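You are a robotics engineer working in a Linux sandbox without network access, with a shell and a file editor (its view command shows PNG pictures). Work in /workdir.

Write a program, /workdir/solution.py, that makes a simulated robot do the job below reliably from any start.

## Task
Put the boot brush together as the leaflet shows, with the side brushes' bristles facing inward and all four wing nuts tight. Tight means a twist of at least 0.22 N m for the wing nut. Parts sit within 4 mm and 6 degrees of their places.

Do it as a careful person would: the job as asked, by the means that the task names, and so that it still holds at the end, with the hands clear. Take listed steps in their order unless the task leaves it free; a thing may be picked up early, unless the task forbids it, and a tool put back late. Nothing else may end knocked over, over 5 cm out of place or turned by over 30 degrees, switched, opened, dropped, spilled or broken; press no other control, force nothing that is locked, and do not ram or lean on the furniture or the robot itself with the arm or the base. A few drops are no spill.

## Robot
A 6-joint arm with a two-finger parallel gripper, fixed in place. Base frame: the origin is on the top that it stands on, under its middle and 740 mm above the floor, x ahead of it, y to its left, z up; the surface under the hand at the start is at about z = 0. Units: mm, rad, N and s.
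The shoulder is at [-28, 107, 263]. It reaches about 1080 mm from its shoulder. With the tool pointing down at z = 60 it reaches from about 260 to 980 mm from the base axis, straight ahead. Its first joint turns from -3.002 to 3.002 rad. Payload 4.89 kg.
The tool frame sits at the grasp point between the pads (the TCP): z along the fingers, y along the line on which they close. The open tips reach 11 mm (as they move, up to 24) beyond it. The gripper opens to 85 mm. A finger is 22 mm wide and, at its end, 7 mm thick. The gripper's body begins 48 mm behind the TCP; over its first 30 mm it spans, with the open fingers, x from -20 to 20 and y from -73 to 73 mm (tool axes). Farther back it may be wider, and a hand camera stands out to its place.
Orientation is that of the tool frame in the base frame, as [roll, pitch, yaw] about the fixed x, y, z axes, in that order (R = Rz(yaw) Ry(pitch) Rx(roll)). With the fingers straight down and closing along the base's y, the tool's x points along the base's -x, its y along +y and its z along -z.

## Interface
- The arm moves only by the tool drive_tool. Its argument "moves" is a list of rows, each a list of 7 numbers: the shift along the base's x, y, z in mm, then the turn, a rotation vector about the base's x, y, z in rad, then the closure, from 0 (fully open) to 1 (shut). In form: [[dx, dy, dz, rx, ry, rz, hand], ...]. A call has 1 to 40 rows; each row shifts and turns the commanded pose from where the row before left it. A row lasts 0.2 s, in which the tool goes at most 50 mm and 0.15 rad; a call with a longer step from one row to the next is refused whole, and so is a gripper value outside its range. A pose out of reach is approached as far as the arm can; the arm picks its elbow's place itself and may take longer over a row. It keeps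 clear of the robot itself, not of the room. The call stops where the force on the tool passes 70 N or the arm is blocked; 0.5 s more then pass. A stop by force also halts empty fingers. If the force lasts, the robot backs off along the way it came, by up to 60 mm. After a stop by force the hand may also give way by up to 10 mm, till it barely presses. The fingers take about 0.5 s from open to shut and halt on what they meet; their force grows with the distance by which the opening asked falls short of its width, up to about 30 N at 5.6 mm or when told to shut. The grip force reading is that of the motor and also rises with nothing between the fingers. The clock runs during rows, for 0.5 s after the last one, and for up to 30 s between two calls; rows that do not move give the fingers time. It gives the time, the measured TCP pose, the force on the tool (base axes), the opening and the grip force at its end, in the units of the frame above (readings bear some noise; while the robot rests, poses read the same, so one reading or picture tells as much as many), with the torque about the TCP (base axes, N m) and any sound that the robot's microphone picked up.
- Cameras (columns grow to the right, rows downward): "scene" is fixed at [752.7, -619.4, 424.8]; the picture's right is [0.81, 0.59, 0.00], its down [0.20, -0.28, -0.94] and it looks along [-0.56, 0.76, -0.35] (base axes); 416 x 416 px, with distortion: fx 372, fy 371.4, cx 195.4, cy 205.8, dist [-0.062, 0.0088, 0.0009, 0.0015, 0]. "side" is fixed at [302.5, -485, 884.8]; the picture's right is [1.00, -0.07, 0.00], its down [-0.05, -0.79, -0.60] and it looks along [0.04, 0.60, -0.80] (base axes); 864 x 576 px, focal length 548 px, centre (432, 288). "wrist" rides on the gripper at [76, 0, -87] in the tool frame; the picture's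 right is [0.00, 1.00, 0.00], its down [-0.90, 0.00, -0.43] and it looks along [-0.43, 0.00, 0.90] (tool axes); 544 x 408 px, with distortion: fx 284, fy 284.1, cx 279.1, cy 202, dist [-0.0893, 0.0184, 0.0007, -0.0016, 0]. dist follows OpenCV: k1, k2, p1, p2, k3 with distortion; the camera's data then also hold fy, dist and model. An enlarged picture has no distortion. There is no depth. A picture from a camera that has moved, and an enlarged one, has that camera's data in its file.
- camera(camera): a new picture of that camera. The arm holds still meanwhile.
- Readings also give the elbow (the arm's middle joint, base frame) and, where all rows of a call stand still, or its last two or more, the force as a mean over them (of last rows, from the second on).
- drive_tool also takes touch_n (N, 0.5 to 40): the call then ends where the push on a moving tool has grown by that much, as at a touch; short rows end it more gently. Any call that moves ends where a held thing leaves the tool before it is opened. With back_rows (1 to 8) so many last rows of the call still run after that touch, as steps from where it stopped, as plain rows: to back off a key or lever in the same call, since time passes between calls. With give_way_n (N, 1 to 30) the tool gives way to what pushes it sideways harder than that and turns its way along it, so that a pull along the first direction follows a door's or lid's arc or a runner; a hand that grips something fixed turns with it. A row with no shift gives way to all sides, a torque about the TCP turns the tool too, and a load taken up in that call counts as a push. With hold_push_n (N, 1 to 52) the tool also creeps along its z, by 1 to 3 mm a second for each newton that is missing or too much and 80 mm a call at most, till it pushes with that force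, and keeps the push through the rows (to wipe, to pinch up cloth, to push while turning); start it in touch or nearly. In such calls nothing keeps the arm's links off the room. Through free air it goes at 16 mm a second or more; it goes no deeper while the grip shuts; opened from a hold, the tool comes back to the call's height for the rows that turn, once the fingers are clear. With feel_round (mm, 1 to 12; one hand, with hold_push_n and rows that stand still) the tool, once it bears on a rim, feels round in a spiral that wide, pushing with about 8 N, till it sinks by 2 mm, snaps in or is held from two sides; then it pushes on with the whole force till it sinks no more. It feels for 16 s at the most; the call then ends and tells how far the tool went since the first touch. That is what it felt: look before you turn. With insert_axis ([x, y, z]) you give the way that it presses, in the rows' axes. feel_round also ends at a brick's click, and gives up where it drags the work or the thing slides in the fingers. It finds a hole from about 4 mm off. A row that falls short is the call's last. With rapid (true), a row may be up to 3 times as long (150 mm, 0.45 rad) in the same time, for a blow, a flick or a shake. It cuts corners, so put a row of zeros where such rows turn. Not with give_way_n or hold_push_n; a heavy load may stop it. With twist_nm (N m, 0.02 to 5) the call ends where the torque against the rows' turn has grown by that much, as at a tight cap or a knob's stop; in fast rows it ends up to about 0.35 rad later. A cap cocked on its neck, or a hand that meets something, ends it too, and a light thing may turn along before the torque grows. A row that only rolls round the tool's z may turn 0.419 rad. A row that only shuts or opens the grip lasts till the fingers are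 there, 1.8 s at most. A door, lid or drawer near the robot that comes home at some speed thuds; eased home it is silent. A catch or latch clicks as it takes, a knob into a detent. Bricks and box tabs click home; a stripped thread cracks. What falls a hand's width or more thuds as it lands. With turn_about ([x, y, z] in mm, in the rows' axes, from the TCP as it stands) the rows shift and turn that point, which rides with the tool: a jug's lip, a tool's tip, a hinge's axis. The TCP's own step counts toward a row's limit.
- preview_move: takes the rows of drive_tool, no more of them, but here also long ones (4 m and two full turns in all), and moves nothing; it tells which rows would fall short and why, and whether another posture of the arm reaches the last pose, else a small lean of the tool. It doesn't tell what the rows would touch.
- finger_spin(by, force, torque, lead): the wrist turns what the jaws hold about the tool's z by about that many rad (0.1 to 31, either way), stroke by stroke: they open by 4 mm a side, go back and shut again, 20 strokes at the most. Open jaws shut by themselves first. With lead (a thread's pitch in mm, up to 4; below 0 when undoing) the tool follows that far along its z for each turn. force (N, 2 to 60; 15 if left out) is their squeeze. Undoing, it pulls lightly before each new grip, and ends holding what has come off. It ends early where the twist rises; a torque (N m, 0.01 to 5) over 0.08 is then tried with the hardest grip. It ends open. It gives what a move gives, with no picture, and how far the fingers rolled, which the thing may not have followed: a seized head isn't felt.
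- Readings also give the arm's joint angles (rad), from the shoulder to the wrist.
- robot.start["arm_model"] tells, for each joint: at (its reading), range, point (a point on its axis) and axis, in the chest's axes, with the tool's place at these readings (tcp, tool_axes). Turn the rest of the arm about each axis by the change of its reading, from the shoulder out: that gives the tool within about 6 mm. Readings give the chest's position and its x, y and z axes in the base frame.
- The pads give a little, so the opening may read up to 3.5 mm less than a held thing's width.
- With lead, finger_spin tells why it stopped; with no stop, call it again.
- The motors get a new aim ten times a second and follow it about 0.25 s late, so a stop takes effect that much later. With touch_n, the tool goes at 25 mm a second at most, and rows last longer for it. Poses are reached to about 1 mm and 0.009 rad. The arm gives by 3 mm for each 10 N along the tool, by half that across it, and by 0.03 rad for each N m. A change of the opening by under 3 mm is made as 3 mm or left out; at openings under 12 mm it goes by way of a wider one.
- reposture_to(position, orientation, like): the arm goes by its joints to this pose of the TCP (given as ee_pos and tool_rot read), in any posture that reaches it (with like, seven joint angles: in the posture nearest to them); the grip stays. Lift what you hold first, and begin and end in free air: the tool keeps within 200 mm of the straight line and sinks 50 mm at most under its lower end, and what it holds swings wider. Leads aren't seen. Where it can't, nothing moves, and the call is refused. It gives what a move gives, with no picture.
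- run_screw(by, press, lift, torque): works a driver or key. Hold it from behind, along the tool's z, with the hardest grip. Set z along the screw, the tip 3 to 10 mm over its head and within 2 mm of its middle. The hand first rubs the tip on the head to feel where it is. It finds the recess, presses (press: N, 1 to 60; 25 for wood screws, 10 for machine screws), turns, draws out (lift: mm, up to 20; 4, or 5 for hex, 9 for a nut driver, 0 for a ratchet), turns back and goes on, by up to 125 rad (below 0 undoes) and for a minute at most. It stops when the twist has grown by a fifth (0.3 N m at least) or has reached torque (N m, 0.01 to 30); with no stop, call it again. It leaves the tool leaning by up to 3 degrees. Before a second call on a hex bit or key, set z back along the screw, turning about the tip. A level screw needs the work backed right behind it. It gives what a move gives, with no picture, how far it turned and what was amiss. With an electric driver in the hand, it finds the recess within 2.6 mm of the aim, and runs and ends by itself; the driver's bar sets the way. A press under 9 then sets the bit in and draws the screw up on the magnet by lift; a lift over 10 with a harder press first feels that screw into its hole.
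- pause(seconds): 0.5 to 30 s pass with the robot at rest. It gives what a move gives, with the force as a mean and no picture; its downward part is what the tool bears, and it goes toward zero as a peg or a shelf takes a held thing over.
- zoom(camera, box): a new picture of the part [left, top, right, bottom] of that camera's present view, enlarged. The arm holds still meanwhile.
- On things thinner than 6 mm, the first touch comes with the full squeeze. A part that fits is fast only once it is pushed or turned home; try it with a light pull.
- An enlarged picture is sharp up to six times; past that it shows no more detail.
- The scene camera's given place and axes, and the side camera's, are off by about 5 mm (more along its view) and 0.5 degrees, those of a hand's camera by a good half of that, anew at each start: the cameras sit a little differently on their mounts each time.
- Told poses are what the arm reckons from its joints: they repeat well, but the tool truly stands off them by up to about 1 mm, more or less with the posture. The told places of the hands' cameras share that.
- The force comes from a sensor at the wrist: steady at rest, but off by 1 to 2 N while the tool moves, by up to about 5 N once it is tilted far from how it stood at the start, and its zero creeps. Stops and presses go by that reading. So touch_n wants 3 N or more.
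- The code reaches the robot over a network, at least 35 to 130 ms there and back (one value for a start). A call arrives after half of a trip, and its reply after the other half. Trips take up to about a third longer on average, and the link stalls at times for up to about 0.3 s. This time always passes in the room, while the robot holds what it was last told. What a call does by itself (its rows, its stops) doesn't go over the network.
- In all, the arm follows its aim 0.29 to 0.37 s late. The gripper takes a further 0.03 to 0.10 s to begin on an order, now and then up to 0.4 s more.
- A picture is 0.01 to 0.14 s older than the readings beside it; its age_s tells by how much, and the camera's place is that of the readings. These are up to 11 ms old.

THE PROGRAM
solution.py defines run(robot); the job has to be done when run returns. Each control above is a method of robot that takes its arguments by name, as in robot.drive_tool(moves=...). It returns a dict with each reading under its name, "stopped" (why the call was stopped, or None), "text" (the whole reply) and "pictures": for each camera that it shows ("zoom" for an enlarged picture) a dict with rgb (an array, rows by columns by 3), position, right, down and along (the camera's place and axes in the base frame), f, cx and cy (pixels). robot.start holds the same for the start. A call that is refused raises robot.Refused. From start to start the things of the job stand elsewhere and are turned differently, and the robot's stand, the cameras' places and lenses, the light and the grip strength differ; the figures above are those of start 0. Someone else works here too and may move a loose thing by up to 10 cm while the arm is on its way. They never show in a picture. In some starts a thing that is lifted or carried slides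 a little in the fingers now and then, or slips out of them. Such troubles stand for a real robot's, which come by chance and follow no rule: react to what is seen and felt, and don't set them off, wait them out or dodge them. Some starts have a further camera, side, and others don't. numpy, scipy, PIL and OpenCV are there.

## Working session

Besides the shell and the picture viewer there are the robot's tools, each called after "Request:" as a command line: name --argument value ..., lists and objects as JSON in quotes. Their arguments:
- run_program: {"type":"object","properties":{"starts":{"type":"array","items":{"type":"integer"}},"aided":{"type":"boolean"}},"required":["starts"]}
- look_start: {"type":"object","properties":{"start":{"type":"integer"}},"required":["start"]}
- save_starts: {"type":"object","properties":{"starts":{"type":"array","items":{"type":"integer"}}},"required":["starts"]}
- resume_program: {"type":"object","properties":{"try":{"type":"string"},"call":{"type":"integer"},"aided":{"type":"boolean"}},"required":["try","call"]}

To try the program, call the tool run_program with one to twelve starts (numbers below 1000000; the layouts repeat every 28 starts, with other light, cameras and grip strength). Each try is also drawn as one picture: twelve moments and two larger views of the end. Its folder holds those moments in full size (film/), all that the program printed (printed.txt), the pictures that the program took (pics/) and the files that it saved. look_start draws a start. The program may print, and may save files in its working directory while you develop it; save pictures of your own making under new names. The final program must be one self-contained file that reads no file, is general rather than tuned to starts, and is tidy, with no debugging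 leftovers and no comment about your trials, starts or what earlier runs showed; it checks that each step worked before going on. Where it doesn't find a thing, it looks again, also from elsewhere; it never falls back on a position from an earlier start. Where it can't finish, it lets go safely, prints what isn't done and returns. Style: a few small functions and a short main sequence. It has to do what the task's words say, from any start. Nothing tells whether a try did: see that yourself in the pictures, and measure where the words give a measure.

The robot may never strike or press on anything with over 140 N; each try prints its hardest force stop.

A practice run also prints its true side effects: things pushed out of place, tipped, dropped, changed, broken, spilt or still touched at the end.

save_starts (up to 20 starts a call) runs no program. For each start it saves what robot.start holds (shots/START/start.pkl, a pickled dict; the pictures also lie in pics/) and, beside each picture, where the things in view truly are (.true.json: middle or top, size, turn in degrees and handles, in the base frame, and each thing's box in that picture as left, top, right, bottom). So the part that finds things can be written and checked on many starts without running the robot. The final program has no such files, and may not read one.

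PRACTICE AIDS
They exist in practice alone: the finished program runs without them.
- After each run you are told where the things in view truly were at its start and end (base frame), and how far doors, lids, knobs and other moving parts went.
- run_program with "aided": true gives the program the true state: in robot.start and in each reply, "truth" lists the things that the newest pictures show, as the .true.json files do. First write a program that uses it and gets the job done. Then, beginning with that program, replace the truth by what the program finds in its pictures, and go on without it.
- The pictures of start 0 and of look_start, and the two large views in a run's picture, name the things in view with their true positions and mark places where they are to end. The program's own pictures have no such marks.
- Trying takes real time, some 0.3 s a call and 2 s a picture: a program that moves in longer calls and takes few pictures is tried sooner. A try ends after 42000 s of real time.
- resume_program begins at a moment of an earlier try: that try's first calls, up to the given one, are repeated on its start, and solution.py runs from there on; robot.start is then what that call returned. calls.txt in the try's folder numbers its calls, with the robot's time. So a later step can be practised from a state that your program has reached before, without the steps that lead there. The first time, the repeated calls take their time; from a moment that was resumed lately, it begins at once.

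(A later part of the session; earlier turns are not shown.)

Request:
run_program --starts '[371,364,370,374,377,379]'

```text
start 371: the program ran to its end; ended at 2050 s after 1443 calls; force stops 0; side effects: none; picture: runs/043_start371/film.png
truly, at the start (base frame, mm): mud scraper bar middle [456.0, -25.0, 29.0], turned -45.0 degrees; sole brush middle [224.0, 125.0, 28.0], turned -45.0 degrees; sole brush middle [41.0, 288.0, 28.0], turned -45.0 degrees; sole brush middle [367.0, -104.0, 26.0], turned 115.0 degrees; spacer rail middle [216.0, 385.0, 24.0], turned -45.0 degrees; side brush middle [159.0, 442.0, 32.0], turned -45.0 degrees; top bar middle [103.0, 498.0, 15.0], turned -45.0 degrees; spacer rail middle [484.0, 117.0, 24.0], turned -45.0 degrees; side brush middle [541.0, 60.0, 32.0], turned 135.0 degrees; top bar middle [598.0, 3.0, 15.0], turned -45.0 degrees; wing nut middle [-1.0, 430.0, 18.0], turned -144.0 degrees; wing nut middle [50.0, 398.0, 18.0], turned 69.0 degrees; wing nut middle [92.0, 339.0, 19.0], turned 45.0 degrees; wing nut middle [153.0, 299.0, 18.0], turned -179.0 degrees; boot brush plate middle [329.0, 230.0, 67.0], turned -45.0 degrees; blue work board middle [301.0, 201.0, 5.0], turned -45.0 degrees
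truly, at the end (base frame, mm): mud scraper bar middle [278.0, 177.0, 37.0], turned -45.0 degrees; sole brush middle [340.0, 239.0, 36.0], turned -45.0 degrees; sole brush middle [374.0, 273.0, 36.0], turned 134.0 degrees; sole brush middle [306.0, 205.0, 36.0], turned -45.0 degrees; spacer rail middle [267.0, 314.0, 46.0], turned -45.0 degrees; side brush middle [277.0, 303.0, 83.0], turned -46.0 degrees; top bar middle [267.0, 314.0, 112.0], turned -45.0 degrees; spacer rail middle [415.0, 165.0, 46.0], turned -45.0 degrees; side brush middle [404.0, 176.0, 83.0], turned 134.0 degrees; top bar middle [415.0, 165.0, 112.0], turned -45.0 degrees; wing nut middle [448.0, 198.0, 128.0], turned 2.0 degrees; wing nut middle [380.0, 131.0, 128.0], turned -172.0 degrees; wing nut middle [232.0, 280.0, 128.0], turned -134.0 degrees; wing nut middle [300.0, 347.0, 128.0], turned -164.0 degrees; boot brush plate middle [330.0, 229.0, 67.0], turned -45.0 degrees; blue work board middle [301.0, 201.0, 5.0], turned -45.0 degrees
Setback: a move ended early (stopped in row 10: the held thing left the tool; the commanded pose is now the measured one)
Setback: a move ended early (stopped in row 16: the held thing left the tool; the commanded pose is now the measured one)
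Setback: a move ended early (stopped in row 5: the held thing left the tool; the commanded pose is now the measured one)
The boot brush is assembled.

start 364: the program ran to its end; ended at 1479 s after 990 calls; force stops 0; side effects: none; picture: runs/043_start364/film.png
truly, at the start (base frame, mm): mud scraper bar middle [456.0, -25.0, 29.0], turned -45.0 degrees; sole brush middle [224.0, 125.0, 28.0], turned -45.0 degrees; sole brush middle [41.0, 288.0, 28.0], turned -45.0 degrees; sole brush middle [387.0, -139.0, 26.0], turned -90.0 degrees; spacer rail middle [216.0, 385.0, 24.0], turned -45.0 degrees; side brush middle [159.0, 442.0, 32.0], turned -45.0 degrees; top bar middle [160.0, 529.0, 15.0], turned -46.0 degrees; spacer rail middle [484.0, 117.0, 24.0], turned -45.0 degrees; side brush middle [541.0, 60.0, 32.0], turned 135.0 degrees; top bar middle [610.0, -28.0, 15.0], turned -44.0 degrees; wing nut middle [14.0, 417.0, 19.0], turned 45.0 degrees; wing nut middle [53.0, 378.0, 19.0], turned 45.0 degrees; wing nut middle [92.0, 339.0, 19.0], turned 45.0 degrees; wing nut middle [131.0, 301.0, 19.0], turned 45.0 degrees
truly, at the end (base frame, mm): mud scraper bar middle [278.0, 179.0, 37.0], turned 135.0 degrees; sole brush middle [340.0, 242.0, 36.0], turned 135.0 degrees; sole brush middle [374.0, 274.0, 36.0], turned -45.0 degrees; sole brush middle [306.0, 208.0, 36.0], turned 135.0 degrees; spacer rail middle [266.0, 316.0, 46.0], turned -45.0 degrees; side brush middle [276.0, 305.0, 83.0], turned -45.0 degrees; top bar middle [267.0, 316.0, 112.0], turned -44.0 degrees; spacer rail middle [414.0, 166.0, 46.0], turned -45.0 degrees; side brush middle [404.0, 177.0, 83.0], turned 134.0 degrees; top bar middle [414.0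, 167.0, 112.0], turned -45.0 degrees; wing nut middle [448.0, 201.0, 128.0], turned -168.0 degrees; wing nut middle [380.0, 133.0, 128.0], turned -160.0 degrees; wing nut middle [300.0, 350.0, 128.0], turned -139.0 degrees; wing nut middle [232.0, 282.0, 128.0], turned 47.0 degrees; boot brush plate middle [329.0, 231.0, 67.0], turned -45.0 degrees; blue work board middle [300.0, 202.0, 5.0], turned -45.0 degrees
Setback: the wing nut has moved
The boot brush is assembled.

start 370: the program ran to its end; ended at 1471 s after 970 calls; force stops 0; side effects: none; picture: runs/043_start370/film.png
truly, at the start (base frame, mm): mud scraper bar middle [239.0, -393.0, 29.0], turned 88.0 degrees; sole brush middle [247.0, -70.0, 28.0], turned -90.0 degrees; sole brush middle [233.0, 175.0, 28.0], turned -90.0 degrees; sole brush middle [152.0, -311.0, 24.0], turned -67.0 degrees; spacer rail middle [425.0, 120.0, 24.0], turned -90.0 degrees; side brush middle [425.0, 200.0, 32.0], turned -90.0 degrees; top bar middle [425.0, 280.0, 15.0], turned -90.0 degrees; spacer rail middle [425.0, -260.0, 24.0], turned -90.0 degrees; side brush middle [520.0, -328.0, 31.0], turned 84.0 degrees; top bar middle [458.0, -428.0, 15.0], turned -99.0 degrees; wing nut middle [290.0, 306.0, 18.0], turned 122.0 degrees; wing nut middle [319.0, 246.0, 18.0], turned 175.0 degrees; wing nut middle [281.0, 176.0, 18.0], turned -87.0 degrees; wing nut middle [305.0, 120.0, 19.0], turned 0.0 degrees; boot brush leaflet middle [625.0, -70.0, 133.0], turned -90.0 degrees; boot brush plate middle [395.0, -70.0, 67.0], turned -90.0 degrees
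truly, at the end (base frame, mm): mud scraper bar middle [323.0, -71.0, 37.0], turned -90.0 degrees; sole brush middle [410.0, -70.0, 36.0], turned 90.0 degrees; sole brush middle [459.0, -70.0, 36.0], turned -90.0 degrees; sole brush middle [362.0, -70.0, 36.0], turned 90.0 degrees; spacer rail middle [411.0, 35.0, 46.0], turned -90.0 degrees; side brush middle [410.0, 20.0, 83.0], turned -90.0 degrees; top bar middle [411.0, 35.0, 112.0], turned -90.0 degrees; spacer rail middle [411.0, -175.0, 46.0], turned -90.0 degrees; side brush middle [411.0, -160.0, 83.0], turned 90.0 degrees; top bar middle [411.0, -175.0, 112.0], turned 90.0 degrees; wing nut middle [458.0, -175.0, 128.0], turned 144.0 degrees; wing nut middle [362.0, -175.0, 128.0], turned 118.0 degrees; wing nut middle [459.0, 35.0, 128.0], turned 177.0 degrees; wing nut middle [363.0, 35.0, 128.0], turned -33.0 degrees; boot brush plate middle [395.0, -70.0, 67.0], turned -90.0 degrees; blue work board middle [354.0, -70.0, 5.0], turned -90.0 degrees
The boot brush is assembled.

start 374: the program ran to its end; ended at 1556 s after 987 calls; force stops 0; side effects: none; picture: runs/043_start374/film.png
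truly, at the start (base frame, mm): mud scraper bar middle [456.0, -25.0, 29.0], turned -45.0 degrees; sole brush middle [224.0, 125.0, 28.0], turned -45.0 degrees; sole brush middle [41.0, 288.0, 28.0], turned -45.0 degrees; sole brush middle [384.0, -152.0, 25.0], turned -94.0 degrees; spacer rail middle [216.0, 385.0, 24.0], turned -45.0 degrees; side brush middle [159.0, 442.0, 32.0], turned -45.0 degrees; top bar middle [163.0, 542.0, 15.0], turned 145.0 degrees; spacer rail middle [484.0, 117.0, 24.0], turned -45.0 degrees; side brush middle [536.0, 49.0, 32.0], turned -59.0 degrees; top bar middle [598.0, 3.0, 15.0], turned -45.0 degrees; wing nut middle [22.0, 427.0, 18.0], turned 96.0 degrees; wing nut middle [54.0, 363.0, 18.0], turned -70.0 degrees; wing nut middle [92.0, 339.0, 19.0], turned 45.0 degrees; wing nut middle [131.0, 300.0, 19.0], turned 45.0 degrees; boot brush leaflet middle [491.0, 392.0, 133.0], turned -45.0 degrees; boot brush plate middle [329.0, 230.0, 67.0], turned -45.0 degrees
truly, at the end (base frame, mm): mud scraper bar middle [278.0, 178.0, 37.0], turned -45.0 degrees; sole brush middle [340.0, 241.0, 36.0], turned 135.0 degrees; sole brush middle [374.0, 274.0, 36.0], turned 135.0 degrees; sole brush middle [306.0, 207.0, 36.0], turned -45.0 degrees; spacer rail middle [265.0, 314.0, 46.0], turned -45.0 degrees; side brush middle [276.0, 303.0, 83.0], turned -45.0 degrees; top bar middle [266.0, 315.0, 112.0], turned 135.0 degrees; spacer rail middle [415.0, 166.0, 46.0], turned -45.0 degrees; side brush middle [404.0, 176.0, 83.0], turned 135.0 degrees; top bar middle [414.0, 166.0, 112.0], turned -45.0 degrees; wing nut middle [448.0, 200.0, 128.0], turned 7.0 degrees; wing nut middle [380.0, 132.0, 128.0], turned -172.0 degrees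; wing nut middle [300.0, 348.0, 128.0], turned -138.0 degrees; wing nut middle [232.0, 281.0, 128.0], turned 45.0 degrees; boot brush plate middle [329.0, 230.0, 67.0], turned -45.0 degrees; blue work board middle [300.0, 201.0, 5.0], turned -45.0 degrees
Setback: a move ended early (stopped in row 2: the held thing left the tool; the commanded pose is now the measured one)
The boot brush is assembled.

start 377: the program ran to its end; ended at 1533 s after 1033 calls; force stops 0; side effects: none; picture: runs/043_start377/film.png
truly, at the start (base frame, mm): mud scraper bar middle [305.0, -340.0, 29.0], turned -90.0 degrees; sole brush middle [247.0, -70.0, 28.0], turned -90.0 degrees; sole brush middle [233.0, 175.0, 28.0], turned -90.0 degrees; sole brush middle [198.0, -347.0, 28.0], turned 63.0 degrees; spacer rail middle [416.0, 120.0, 24.0], turned -87.0 degrees; side brush middle [432.0, 190.0, 32.0], turned 82.0 degrees; top bar middle [425.0, 280.0, 15.0], turned -90.0 degrees; spacer rail middle [402.0, -260.0, 24.0], turned 101.0 degrees; side brush middle [425.0, -340.0, 32.0], turned 90.0 degrees; top bar middle [425.0, -420.0, 15.0], turned -90.0 degrees; wing nut middle [305.0, 285.0, 19.0], turned 0.0 degrees; wing nut middle [305.0, 230.0, 19.0], turned 0.0 degrees; wing nut middle [307.0, 162.0, 18.0], turned -145.0 degrees; wing nut middle [305.0, 120.0, 19.0], turned 0.0 degrees; boot brush plate middle [395.0, -70.0, 67.0], turned -90.0 degrees; boot brush leaflet middle [628.0, -73.0, 133.0], turned -91.0 degrees
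truly, at the end (base frame, mm): mud scraper bar middle [322.0, -69.0, 37.0], turned -90.0 degrees; sole brush middle [410.0, -69.0, 36.0], turned -90.0 degrees; sole brush middle [458.0, -69.0, 36.0], turned 90.0 degrees; sole brush middle [362.0, -69.0, 36.0], turned 90.0 degrees; spacer rail middle [410.0, 35.0, 46.0], turned -90.0 degrees; side brush middle [409.0, 21.0, 83.0], turned -90.0 degrees; top bar middle [411.0, 36.0, 112.0], turned -90.0 degrees; spacer rail middle [410.0, -174.0, 46.0], turned 90.0 degrees; side brush middle [409.0, -160.0, 83.0], turned 89.0 degrees; top bar middle [410.0, -174.0, 112.0], turned -90.0 degrees; wing nut middle [361.0, -174.0, 128.0], turned 108.0 degrees; wing nut middle [458.0, 36.0, 128.0], turned 173.0 degrees; wing nut middle [457.0, -174.0, 128.0], turned 141.0 degrees; wing nut middle [362.0, 36.0, 128.0], turned -31.0 degrees; boot brush plate middle [395.0, -69.0, 67.0], turned -90.0 degrees; blue work board middle [354.0, -69.0, 5.0], turned -90.0 degrees
Setback: the sole brush has moved
The boot brush is assembled.

start 379: the program ran to its end; ended at 1499 s after 943 calls; force stops 0; side effects: none; picture: runs/043_start379/film.png
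truly, at the start (base frame, mm): mud scraper bar middle [456.0, -25.0, 29.0], turned -45.0 degrees; sole brush middle [224.0, 125.0, 28.0], turned -45.0 degrees; sole brush middle [41.0, 288.0, 28.0], turned -45.0 degrees; sole brush middle [372.0, -133.0, 26.0], turned -179.0 degrees; spacer rail middle [216.0, 385.0, 24.0], turned -45.0 degrees; side brush middle [159.0, 442.0, 32.0], turned -45.0 degrees; top bar middle [143.0, 553.0, 15.0], turned 119.0 degrees; spacer rail middle [484.0, 117.0, 24.0], turned -45.0 degrees; side brush middle [607.0, 91.0, 32.0], turned 136.0 degrees; top bar middle [598.0, 3.0, 15.0], turned -45.0 degrees; wing nut middle [-5.0, 397.0, 18.0], turned 137.0 degrees; wing nut middle [53.0, 378.0, 19.0], turned 45.0 degrees; wing nut middle [92.0, 339.0, 19.0], turned 45.0 degrees; wing nut middle [129.0, 275.0, 18.0], turned -168.0 degrees; boot brush leaflet middle [491.0, 392.0, 133.0], turned -45.0 degrees; boot brush plate middle [329.0, 230.0, 67.0], turned -45.0 degrees
truly, at the end (base frame, mm): mud scraper bar middle [278.0, 179.0, 37.0], turned -45.0 degrees; sole brush middle [340.0, 240.0, 36.0], turned 135.0 degrees; sole brush middle [374.0, 274.0, 36.0], turned 134.0 degrees; sole brush middle [306.0, 206.0, 36.0], turned 134.0 degrees; spacer rail middle [266.0, 314.0, 46.0], turned -46.0 degrees; side brush middle [277.0, 303.0, 83.0], turned -46.0 degrees; top bar middle [267.0, 314.0, 112.0], turned 134.0 degrees; spacer rail middle [414.0, 165.0, 46.0], turned -46.0 degrees; side brush middle [404.0, 176.0, 83.0], turned 134.0 degrees; top bar middle [414.0, 165.0, 112.0], turned -45.0 degrees; wing nut middle [448.0, 199.0, 128.0], turned 11.0 degrees; wing nut middle [301.0, 348.0, 128.0], turned -144.0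 degrees; wing nut middle [233.0, 281.0, 128.0], turned -139.0 degrees; wing nut middle [380.0, 131.0, 128.0], turned -1.0 degrees; boot brush plate middle [330.0, 229.0, 67.0], turned -45.0 degrees; blue work board middle [301.0, 201.0, 5.0], turned -45.0 degrees
The boot brush is assembled.
```

```bash
cd /workdir && cmp solution.py dev/final_e.py && echo same && wc -l solution.py
```

```text
same
1446 solution.py
```

Request:
run_program --starts '[381,383,385,386,388,391]'

```text
start 381: the program ran to its end; ended at 2692 s after 1523 calls; force stops 1, the hardest at 70 N; side effects: none; picture: runs/044_start381/film.png
truly, at the start (base frame, mm): mud scraper bar middle [607.0, -200.0, 29.0], turned 116.0 degrees; sole brush middle [366.0, -16.0, 28.0], turned -45.0 degrees; sole brush middle [182.0, 147.0, 28.0], turned -45.0 degrees; sole brush middle [443.0, -270.0, 24.0], turned 89.0 degrees; spacer rail middle [357.0, 244.0, 24.0], turned -45.0 degrees; side brush middle [300.0, 301.0, 32.0], turned -45.0 degrees; top bar middle [244.0, 357.0, 15.0], turned -45.0 degrees; spacer rail middle [626.0, -25.0, 24.0], turned -45.0 degrees; side brush middle [683.0, -81.0, 32.0], turned 135.0 degrees; top bar middle [739.0, -138.0, 15.0], turned -45.0 degrees; wing nut middle [160.0, 293.0, 18.0], turned -16.0 degrees; wing nut middle [84.0, 168.0, 9.0], turned 169.0 degrees; wing nut middle [223.0, 248.0, 18.0], turned -52.0 degrees; wing nut middle [285.0, 147.0, 18.0], turned -106.0 degrees
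truly, at the end (base frame, mm): mud scraper bar middle [421.0, 37.0, 37.0], turned -45.0 degrees; sole brush middle [481.0, 99.0, 36.0], turned 135.0 degrees; sole brush middle [515.0, 133.0, 36.0], turned 135.0 degrees; sole brush middle [447.0, 65.0, 36.0], turned -45.0 degrees; spacer rail middle [556.0, 26.0, 46.0], turned 135.0 degrees; side brush middle [417.0, 163.0, 83.0], turned -45.0 degrees; top bar middle [406.0, 173.0, 112.0], turned -45.0 degrees; spacer rail middle [407.0, 173.0, 46.0], turned -45.0 degrees; side brush middle [545.0, 34.0, 83.0], turned 135.0 degrees; top bar middle [556.0, 25.0, 112.0], turned 135.0 degrees; wing nut middle [522.0, -9.0, 128.0], turned 158.0 degrees; wing nut middle [589.0, 59.0, 128.0], turned -19.0 degrees; wing nut middle [440.0, 207.0, 128.0], turned -141.0 degrees; wing nut middle [373.0, 139.0, 128.0], turned 34.0 degrees; boot brush plate middle [471.0, 88.0, 67.0], turned -45.0 degrees; blue work board middle [443.0, 60.0, 5.0], turned -45.0 degrees
Setback: the fingers met something beside the spacer rail
Setback: a move ended early (stopped in row 2: the held thing left the tool; the commanded pose is now the measured one)
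Setback: a move ended early (stopped in row 2: the held thing left the tool; the commanded pose is now the measured one)
Setback: a move ended early (stopped in row 11: the held thing left the tool; the commanded pose is now the measured one)
Setback: a move ended early (stopped in row 4: the held thing left the tool; the commanded pose is now the measured one)
Setback: the wing nut has moved
The boot brush is assembled.

start 383: the program ran to its end; ended at 1467 s after 983 calls; force stops 0; side effects: none; picture: runs/044_start383/film.png
truly, at the start (base frame, mm): mud scraper bar middle [293.0, -195.0, 20.0], turned -55.0 degrees; sole brush middle [224.0, 125.0, 28.0], turned -45.0 degrees; sole brush middle [41.0, 288.0, 28.0], turned -45.0 degrees; sole brush middle [426.0, -70.0, 28.0], turned 126.0 degrees; spacer rail middle [216.0, 385.0, 24.0], turned -45.0 degrees; side brush middle [159.0, 442.0, 32.0], turned -45.0 degrees; top bar middle [103.0, 499.0, 15.0], turned -45.0 degrees; spacer rail middle [484.0, 117.0, 24.0], turned -45.0 degrees; side brush middle [541.0, 60.0, 32.0], turned 135.0 degrees; top bar middle [640.0, 57.0, 15.0], turned 125.0 degrees; wing nut middle [14.0, 417.0, 19.0], turned 45.0 degrees; wing nut middle [53.0, 378.0, 19.0], turned 45.0 degrees; wing nut middle [92.0, 339.0, 19.0], turned 45.0 degrees; wing nut middle [131.0, 301.0, 19.0], turned 45.0 degrees
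truly, at the end (base frame, mm): mud scraper bar middle [278.0, 178.0, 37.0], turned 135.0 degrees; sole brush middle [339.0, 241.0, 36.0], turned 134.0 degrees; sole brush middle [373.0, 274.0, 36.0], turned 135.0 degrees; sole brush middle [306.0, 206.0, 36.0], turned -45.0 degrees; spacer rail middle [266.0, 315.0, 46.0], turned -45.0 degrees; side brush middle [276.0, 304.0, 83.0], turned -45.0 degrees; top bar middle [266.0, 315.0, 112.0], turned -45.0 degrees; spacer rail middle [413.0, 167.0, 46.0], turned -45.0 degrees; side brush middle [403.0, 176.0, 83.0], turned 134.0 degrees; top bar middle [413.0, 167.0, 112.0], turned 135.0 degrees; wing nut middle [448.0, 200.0, 128.0], turned -178.0 degrees; wing nut middle [380.0, 132.0, 128.0], turned -175.0 degrees; wing nut middle [300.0, 349.0, 128.0], turned -140.0 degrees; wing nut middle [232.0, 281.0, 128.0], turned 40.0 degrees; boot brush plate middle [329.0, 230.0, 67.0], turned -45.0 degrees; blue work board middle [300.0, 201.0, 5.0], turned -45.0 degrees
Setback: the spacer rail has moved
The boot brush is assembled.

start 385: the program ran to its end; ended at 1498 s after 1027 calls; force stops 0; side effects: none; picture: runs/044_start385/film.png
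truly, at the start (base frame, mm): mud scraper bar middle [456.0, -25.0, 29.0], turned -45.0 degrees; sole brush middle [224.0, 125.0, 28.0], turned -45.0 degrees; sole brush middle [41.0, 288.0, 28.0], turned -45.0 degrees; sole brush middle [375.0, -154.0, 25.0], turned 1.0 degrees; spacer rail middle [216.0, 385.0, 24.0], turned -45.0 degrees; side brush middle [159.0, 442.0, 32.0], turned -45.0 degrees; top bar middle [103.0, 498.0, 15.0], turned -45.0 degrees; spacer rail middle [484.0, 117.0, 24.0], turned -45.0 degrees; side brush middle [541.0, 60.0, 32.0], turned 135.0 degrees; top bar middle [590.0, -12.0, 15.0], turned -40.0 degrees; wing nut middle [14.0, 417.0, 19.0], turned 45.0 degrees; wing nut middle [53.0, 378.0, 19.0], turned 45.0 degrees; wing nut middle [92.0, 339.0, 19.0], turned 45.0 degrees; wing nut middle [117.0, 293.0, 18.0], turned 42.0 degrees; boot brush leaflet middle [503.0, 383.0, 133.0], turned -46.0 degrees; boot brush plate middle [329.0, 230.0, 67.0], turned -45.0 degrees
truly, at the end (base frame, mm): mud scraper bar middle [277.0, 179.0, 37.0], turned -45.0 degrees; sole brush middle [339.0, 241.0, 36.0], turned -45.0 degrees; sole brush middle [373.0, 275.0, 36.0], turned 135.0 degrees; sole brush middle [306.0, 206.0, 36.0], turned 135.0 degrees; spacer rail middle [265.0, 315.0, 46.0], turned -45.0 degrees; side brush middle [275.0, 304.0, 83.0], turned -45.0 degrees; top bar middle [265.0, 315.0, 112.0], turned -45.0 degrees; spacer rail middle [414.0, 168.0, 46.0], turned -45.0 degrees; side brush middle [403.0, 178.0, 83.0], turned 135.0 degrees; top bar middle [414.0, 167.0, 112.0], turned -45.0 degrees; wing nut middle [380.0, 133.0, 128.0], turned -169.0 degrees; wing nut middle [299.0, 349.0, 128.0], turned -133.0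 degrees; wing nut middle [231.0, 281.0, 128.0], turned -136.0 degrees; wing nut middle [448.0, 201.0, 128.0], turned 16.0 degrees; boot brush plate middle [329.0, 230.0, 67.0], turned -45.0 degrees; blue work board middle [300.0, 202.0, 5.0], turned -45.0 degrees
Setback: a move ended early (stopped in row 2: the held thing left the tool; the commanded pose is now the measured one)
The boot brush is assembled.

start 386: the program ran to its end; ended at 1788 s after 1148 calls; force stops 0; side effects: none; picture: runs/044_start386/film.png
truly, at the start (base frame, mm): mud scraper bar middle [471.0, -34.0, 29.0], turned 144.0 degrees; sole brush middle [260.0, 90.0, 28.0], turned -45.0 degrees; sole brush middle [76.0, 253.0, 28.0], turned -45.0 degrees; sole brush middle [393.0, -173.0, 25.0], turned -170.0 degrees; spacer rail middle [236.0, 341.0, 24.0], turned 147.0 degrees; side brush middle [194.0, 407.0, 32.0], turned -45.0 degrees; top bar middle [138.0, 463.0, 15.0], turned -45.0 degrees; spacer rail middle [520.0, 81.0, 24.0], turned -45.0 degrees; side brush middle [576.0, 25.0, 32.0], turned 135.0 degrees; top bar middle [633.0, -32.0, 15.0], turned -45.0 degrees; wing nut middle [6.0, 258.0, 9.0], turned 128.0 degrees; wing nut middle [-30.0, 358.0, 8.0], turned 29.0 degrees; wing nut middle [41.0, 376.0, 18.0], turned 46.0 degrees; wing nut middle [166.0, 265.0, 19.0], turned 45.0 degrees; boot brush leaflet middle [527.0, 357.0, 133.0], turned -45.0 degrees; boot brush plate middle [364.0, 194.0, 67.0], turned -45.0 degrees
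truly, at the end (base frame, mm): mud scraper bar middle [314.0, 144.0, 37.0], turned 135.0 degrees; sole brush middle [375.0, 206.0, 36.0], turned -45.0 degrees; sole brush middle [410.0, 239.0, 36.0], turned -45.0 degrees; sole brush middle [342.0, 172.0, 36.0], turned -45.0 degrees; spacer rail middle [302.0, 280.0, 46.0], turned 135.0 degrees; side brush middle [312.0, 270.0, 83.0], turned -45.0 degrees; top bar middle [301.0, 280.0, 112.0], turned -45.0 degrees; spacer rail middle [450.0, 131.0, 46.0], turned -45.0 degrees; side brush middle [440.0, 142.0, 83.0], turned 135.0 degrees; top bar middle [450.0, 131.0, 112.0], turned -45.0 degrees; wing nut middle [416.0, 97.0, 128.0], turned 162.0 degrees; wing nut middle [484.0, 165.0, 128.0], turned -170.0 degrees; wing nut middle [335.0, 314.0, 128.0], turned 38.0 degrees; wing nut middle [267.0, 246.0, 128.0], turned 14.0 degrees; boot brush plate middle [365.0, 195.0, 67.0], turned -45.0 degrees; blue work board middle [336.0, 166.0, 5.0], turned -45.0 degrees
Setback: the sole brush has moved
Setback: a move ended early (stopped in row 2: the held thing left the tool; the commanded pose is now the measured one)
The boot brush is assembled.

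start 388: the program ran to its end; ended at 3182 s after 1617 calls; force stops 0; side effects: bb nut2 on the floor; picture: runs/044_start388/film.png
truly, at the start (base frame, mm): mud scraper bar middle [491.0, -60.0, 29.0], turned -45.0 degrees; sole brush middle [260.0, 90.0, 28.0], turned -45.0 degrees; sole brush middle [76.0, 253.0, 28.0], turned -45.0 degrees; sole brush middle [416.0, -158.0, 26.0], turned 1.0 degrees; spacer rail middle [251.0, 350.0, 24.0], turned -45.0 degrees; side brush middle [231.0, 430.0, 32.0], turned 141.0 degrees; top bar middle [138.0, 463.0, 15.0], turned -45.0 degrees; spacer rail middle [520.0, 81.0, 24.0], turned -45.0 degrees; side brush middle [576.0, 25.0, 32.0], turned 135.0 degrees; top bar middle [687.0, 23.0, 15.0], turned -32.0 degrees; wing nut middle [-21.0, 291.0, 8.0], turned 126.0 degrees; wing nut middle [88.0, 343.0, 19.0], turned 45.0 degrees; wing nut middle [-2.0, 372.0, 18.0], turned -138.0 degrees; wing nut middle [185.0, 257.0, 18.0], turned -70.0 degrees; boot brush leaflet middle [527.0, 357.0, 133.0], turned -45.0 degrees; boot brush plate middle [364.0, 194.0, 67.0], turned -45.0 degrees
truly, at the end (base frame, mm): mud scraper bar middle [491.0, -60.0, 29.0], turned -45.0 degrees; sole brush middle [375.0, 206.0, 36.0], turned -45.0 degrees; sole brush middle [408.0, 240.0, 36.0], turned 135.0 degrees; sole brush middle [341.0, 172.0, 36.0], turned -45.0 degrees; spacer rail middle [301.0, 280.0, 46.0], turned -45.0 degrees; side brush middle [311.0, 269.0, 83.0], turned -45.0 degrees; top bar middle [301.0, 280.0, 112.0], turned -44.0 degrees; spacer rail middle [450.0, 132.0, 46.0], turned -45.0 degrees; side brush middle [438.0, 142.0, 83.0], turned 135.0 degrees; top bar middle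 [449.0, 131.0, 112.0], turned -45.0 degrees; wing nut middle [415.0, 97.0, 128.0], turned 158.0 degrees; wing nut middle [266.0, 246.0, 128.0], turned -166.0 degrees; wing nut middle [234.0, 683.0, -732.0], turned 125.0 degrees; wing nut middle [334.0, 314.0, 128.0], turned -142.0 degrees
Setback: the side brush has moved
Setback: the fingers missed the wing nut
Setback: no wing nut can be taken
Setback: no wing nut can be taken
Setback: no wing nut can be taken
Setback: no wing nut can be taken
Setback: no wing nut can be taken
Setback: no wing nut can be taken
Not done; still to be fitted: wing nut, mud scraper bar.

start 391: the program ran to its end; ended at 1536 s after 989 calls; force stops 0; side effects: none; picture: runs/044_start391/film.png
truly, at the start (base frame, mm): mud scraper bar middle [489.0, -49.0, 29.0], turned 121.0 degrees; sole brush middle [224.0, 125.0, 28.0], turned -45.0 degrees; sole brush middle [41.0, 288.0, 28.0], turned -45.0 degrees; sole brush middle [332.0, -112.0, 25.0], turned -98.0 degrees; spacer rail middle [216.0, 385.0, 24.0], turned -45.0 degrees; side brush middle [173.0, 441.0, 32.0], turned 146.0 degrees; top bar middle [103.0, 499.0, 15.0], turned -45.0 degrees; spacer rail middle [484.0, 117.0, 24.0], turned -45.0 degrees; side brush middle [562.0, 86.0, 32.0], turned 148.0 degrees; top bar middle [598.0, 4.0, 15.0], turned -45.0 degrees; wing nut middle [-6.0, 430.0, 18.0], turned -138.0 degrees; wing nut middle [30.0, 384.0, 18.0], turned -111.0 degrees; wing nut middle [79.0, 344.0, 18.0], turned 10.0 degrees; wing nut middle [131.0, 301.0, 19.0], turned 45.0 degrees; boot brush leaflet middle [491.0, 392.0, 133.0], turned -45.0 degrees; boot brush plate middle [329.0, 230.0, 67.0], turned -45.0 degrees
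truly, at the end (base frame, mm): mud scraper bar middle [278.0, 179.0, 37.0], turned -45.0 degrees; sole brush middle [340.0, 240.0, 36.0], turned 135.0 degrees; sole brush middle [373.0, 275.0, 36.0], turned -45.0 degrees; sole brush middle [306.0, 206.0, 36.0], turned 135.0 degrees; spacer rail middle [265.0, 315.0, 46.0], turned -45.0 degrees; side brush middle [276.0, 305.0, 83.0], turned -45.0 degrees; top bar middle [266.0, 315.0, 112.0], turned -45.0 degrees; spacer rail middle [414.0, 166.0, 46.0], turned -45.0 degrees; side brush middle [403.0, 176.0, 83.0], turned 135.0 degrees; top bar middle [414.0, 165.0, 112.0], turned -45.0 degrees; wing nut middle [448.0, 200.0, 128.0], turned 11.0 degrees; wing nut middle [379.0, 132.0, 128.0], turned -172.0 degrees; wing nut middle [299.0, 349.0, 128.0], turned 62.0 degrees; wing nut middle [231.0, 281.0, 128.0], turned 44.0 degrees; boot brush plate middle [329.0, 230.0, 67.0], turned -45.0 degrees; blue work board middle [300.0, 202.0, 5.0], turned -45.0 degrees
The boot brush is assembled.
```

View /workdir/runs/044_start388/film.png

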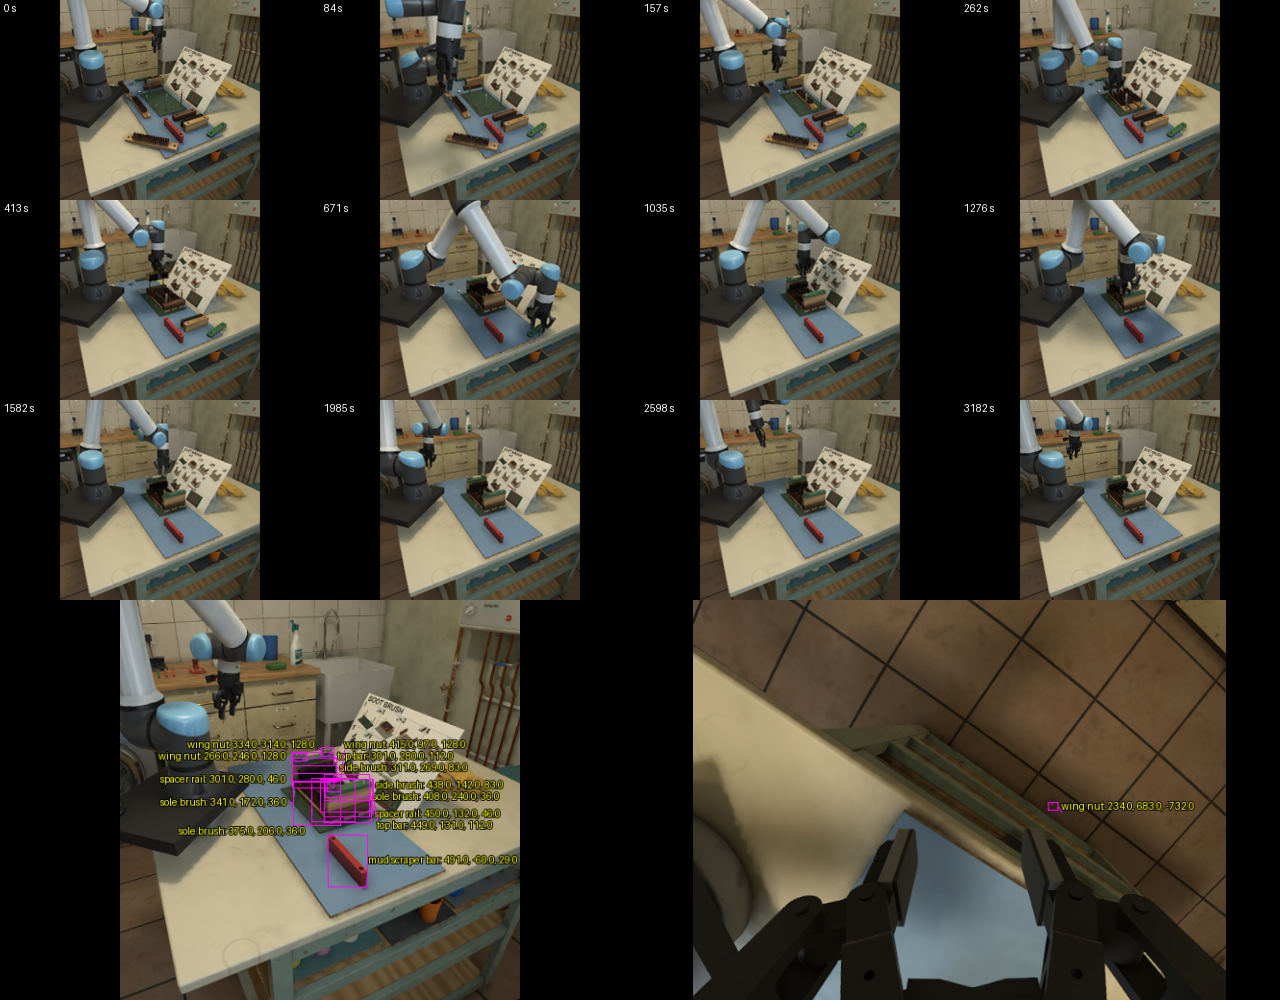

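```bash
cd /workdir && ls runs/044_start388 runs/044_start388/film && ls runs/044_start388/pics | wc -l && head -5 runs/044_start388/calls.txt && cat runs/044_start388/printed.txt; ls dev
```

```text
runs/044_start388:
calls.txt
film
film.png
pics
printed.txt
solution.py

runs/044_start388/film:
00_0s.png
01_84s.png
02_157s.png
03_262s.png
04_413s.png
05_671s.png
06_1035s.png
07_1276s.png
08_1582s.png
09_1985s.png
10_2598s.png
11_3182s.png
710
1 0.1 s camera
2 1.4 s drive_tool
3 4.3 s drive_tool
4 4.4 s camera
5 10.9 s preview_move
Setback: the side brush has moved
Setback: the fingers missed the wing nut
Setback: no wing nut can be taken
Setback: no wing nut can be taken
Setback: no wing nut can be taken
Setback: no wing nut can be taken
Setback: no wing nut can be taken
Setback: no wing nut can be taken
Not done; still to be fitted: wing nut, mud scraper bar.
bound.pkl
build.py
cal.py
cl.sh
d1.py
d10.py
d11.py
d12.py
d13.py
d14.py
d15.py
d16.py
d17.py
d18.py
d19.py
d2.py
d20.py
d21.py
d22.py
d23.py
d24.py
d25.py
d26.py
d27.py
d28.py
d29.py
d3.py
d30.py
d5.py
d6.py
d7.py
d8.py
d9.py
dims.py
dims2.py
dims3.py
dv.py
e1.py
e10.py
e11.py
e12.py
e13.py
e14.py
e15.py
e16.py
e17.py
e18.py
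e19.py
e2.py
e20.py
e21.py
e22.py
e3.py
e4.py
e5.py
e6.py
e7.py
e8.py
e9.py
ed.py
final_a.py
final_b.py
final_c.py
final_d.py
final_e.py
fuzz.py
hook.py
lay.py
lg.sh
lib0.py
lib1.py
lp.py
m.png
m1.png
m2.png
mkstate.py
mont.py
mounts.pkl
o1.txt
o2.txt
off.py
p1.py
p40.py
p41.py
p42.py
p43.py
p44.py
p45.py
p46.py
reach.py
rect.py
shots.py
src_v1
src_v2
src_v3
src_v4
src_v5
src_v6
src_v7
st.py
state.py
sv.py
sv2.py
t1.py
t2.py
t3.py
t4.py
t5.py
t6.py
tm.py
tru.py
vis.py
```

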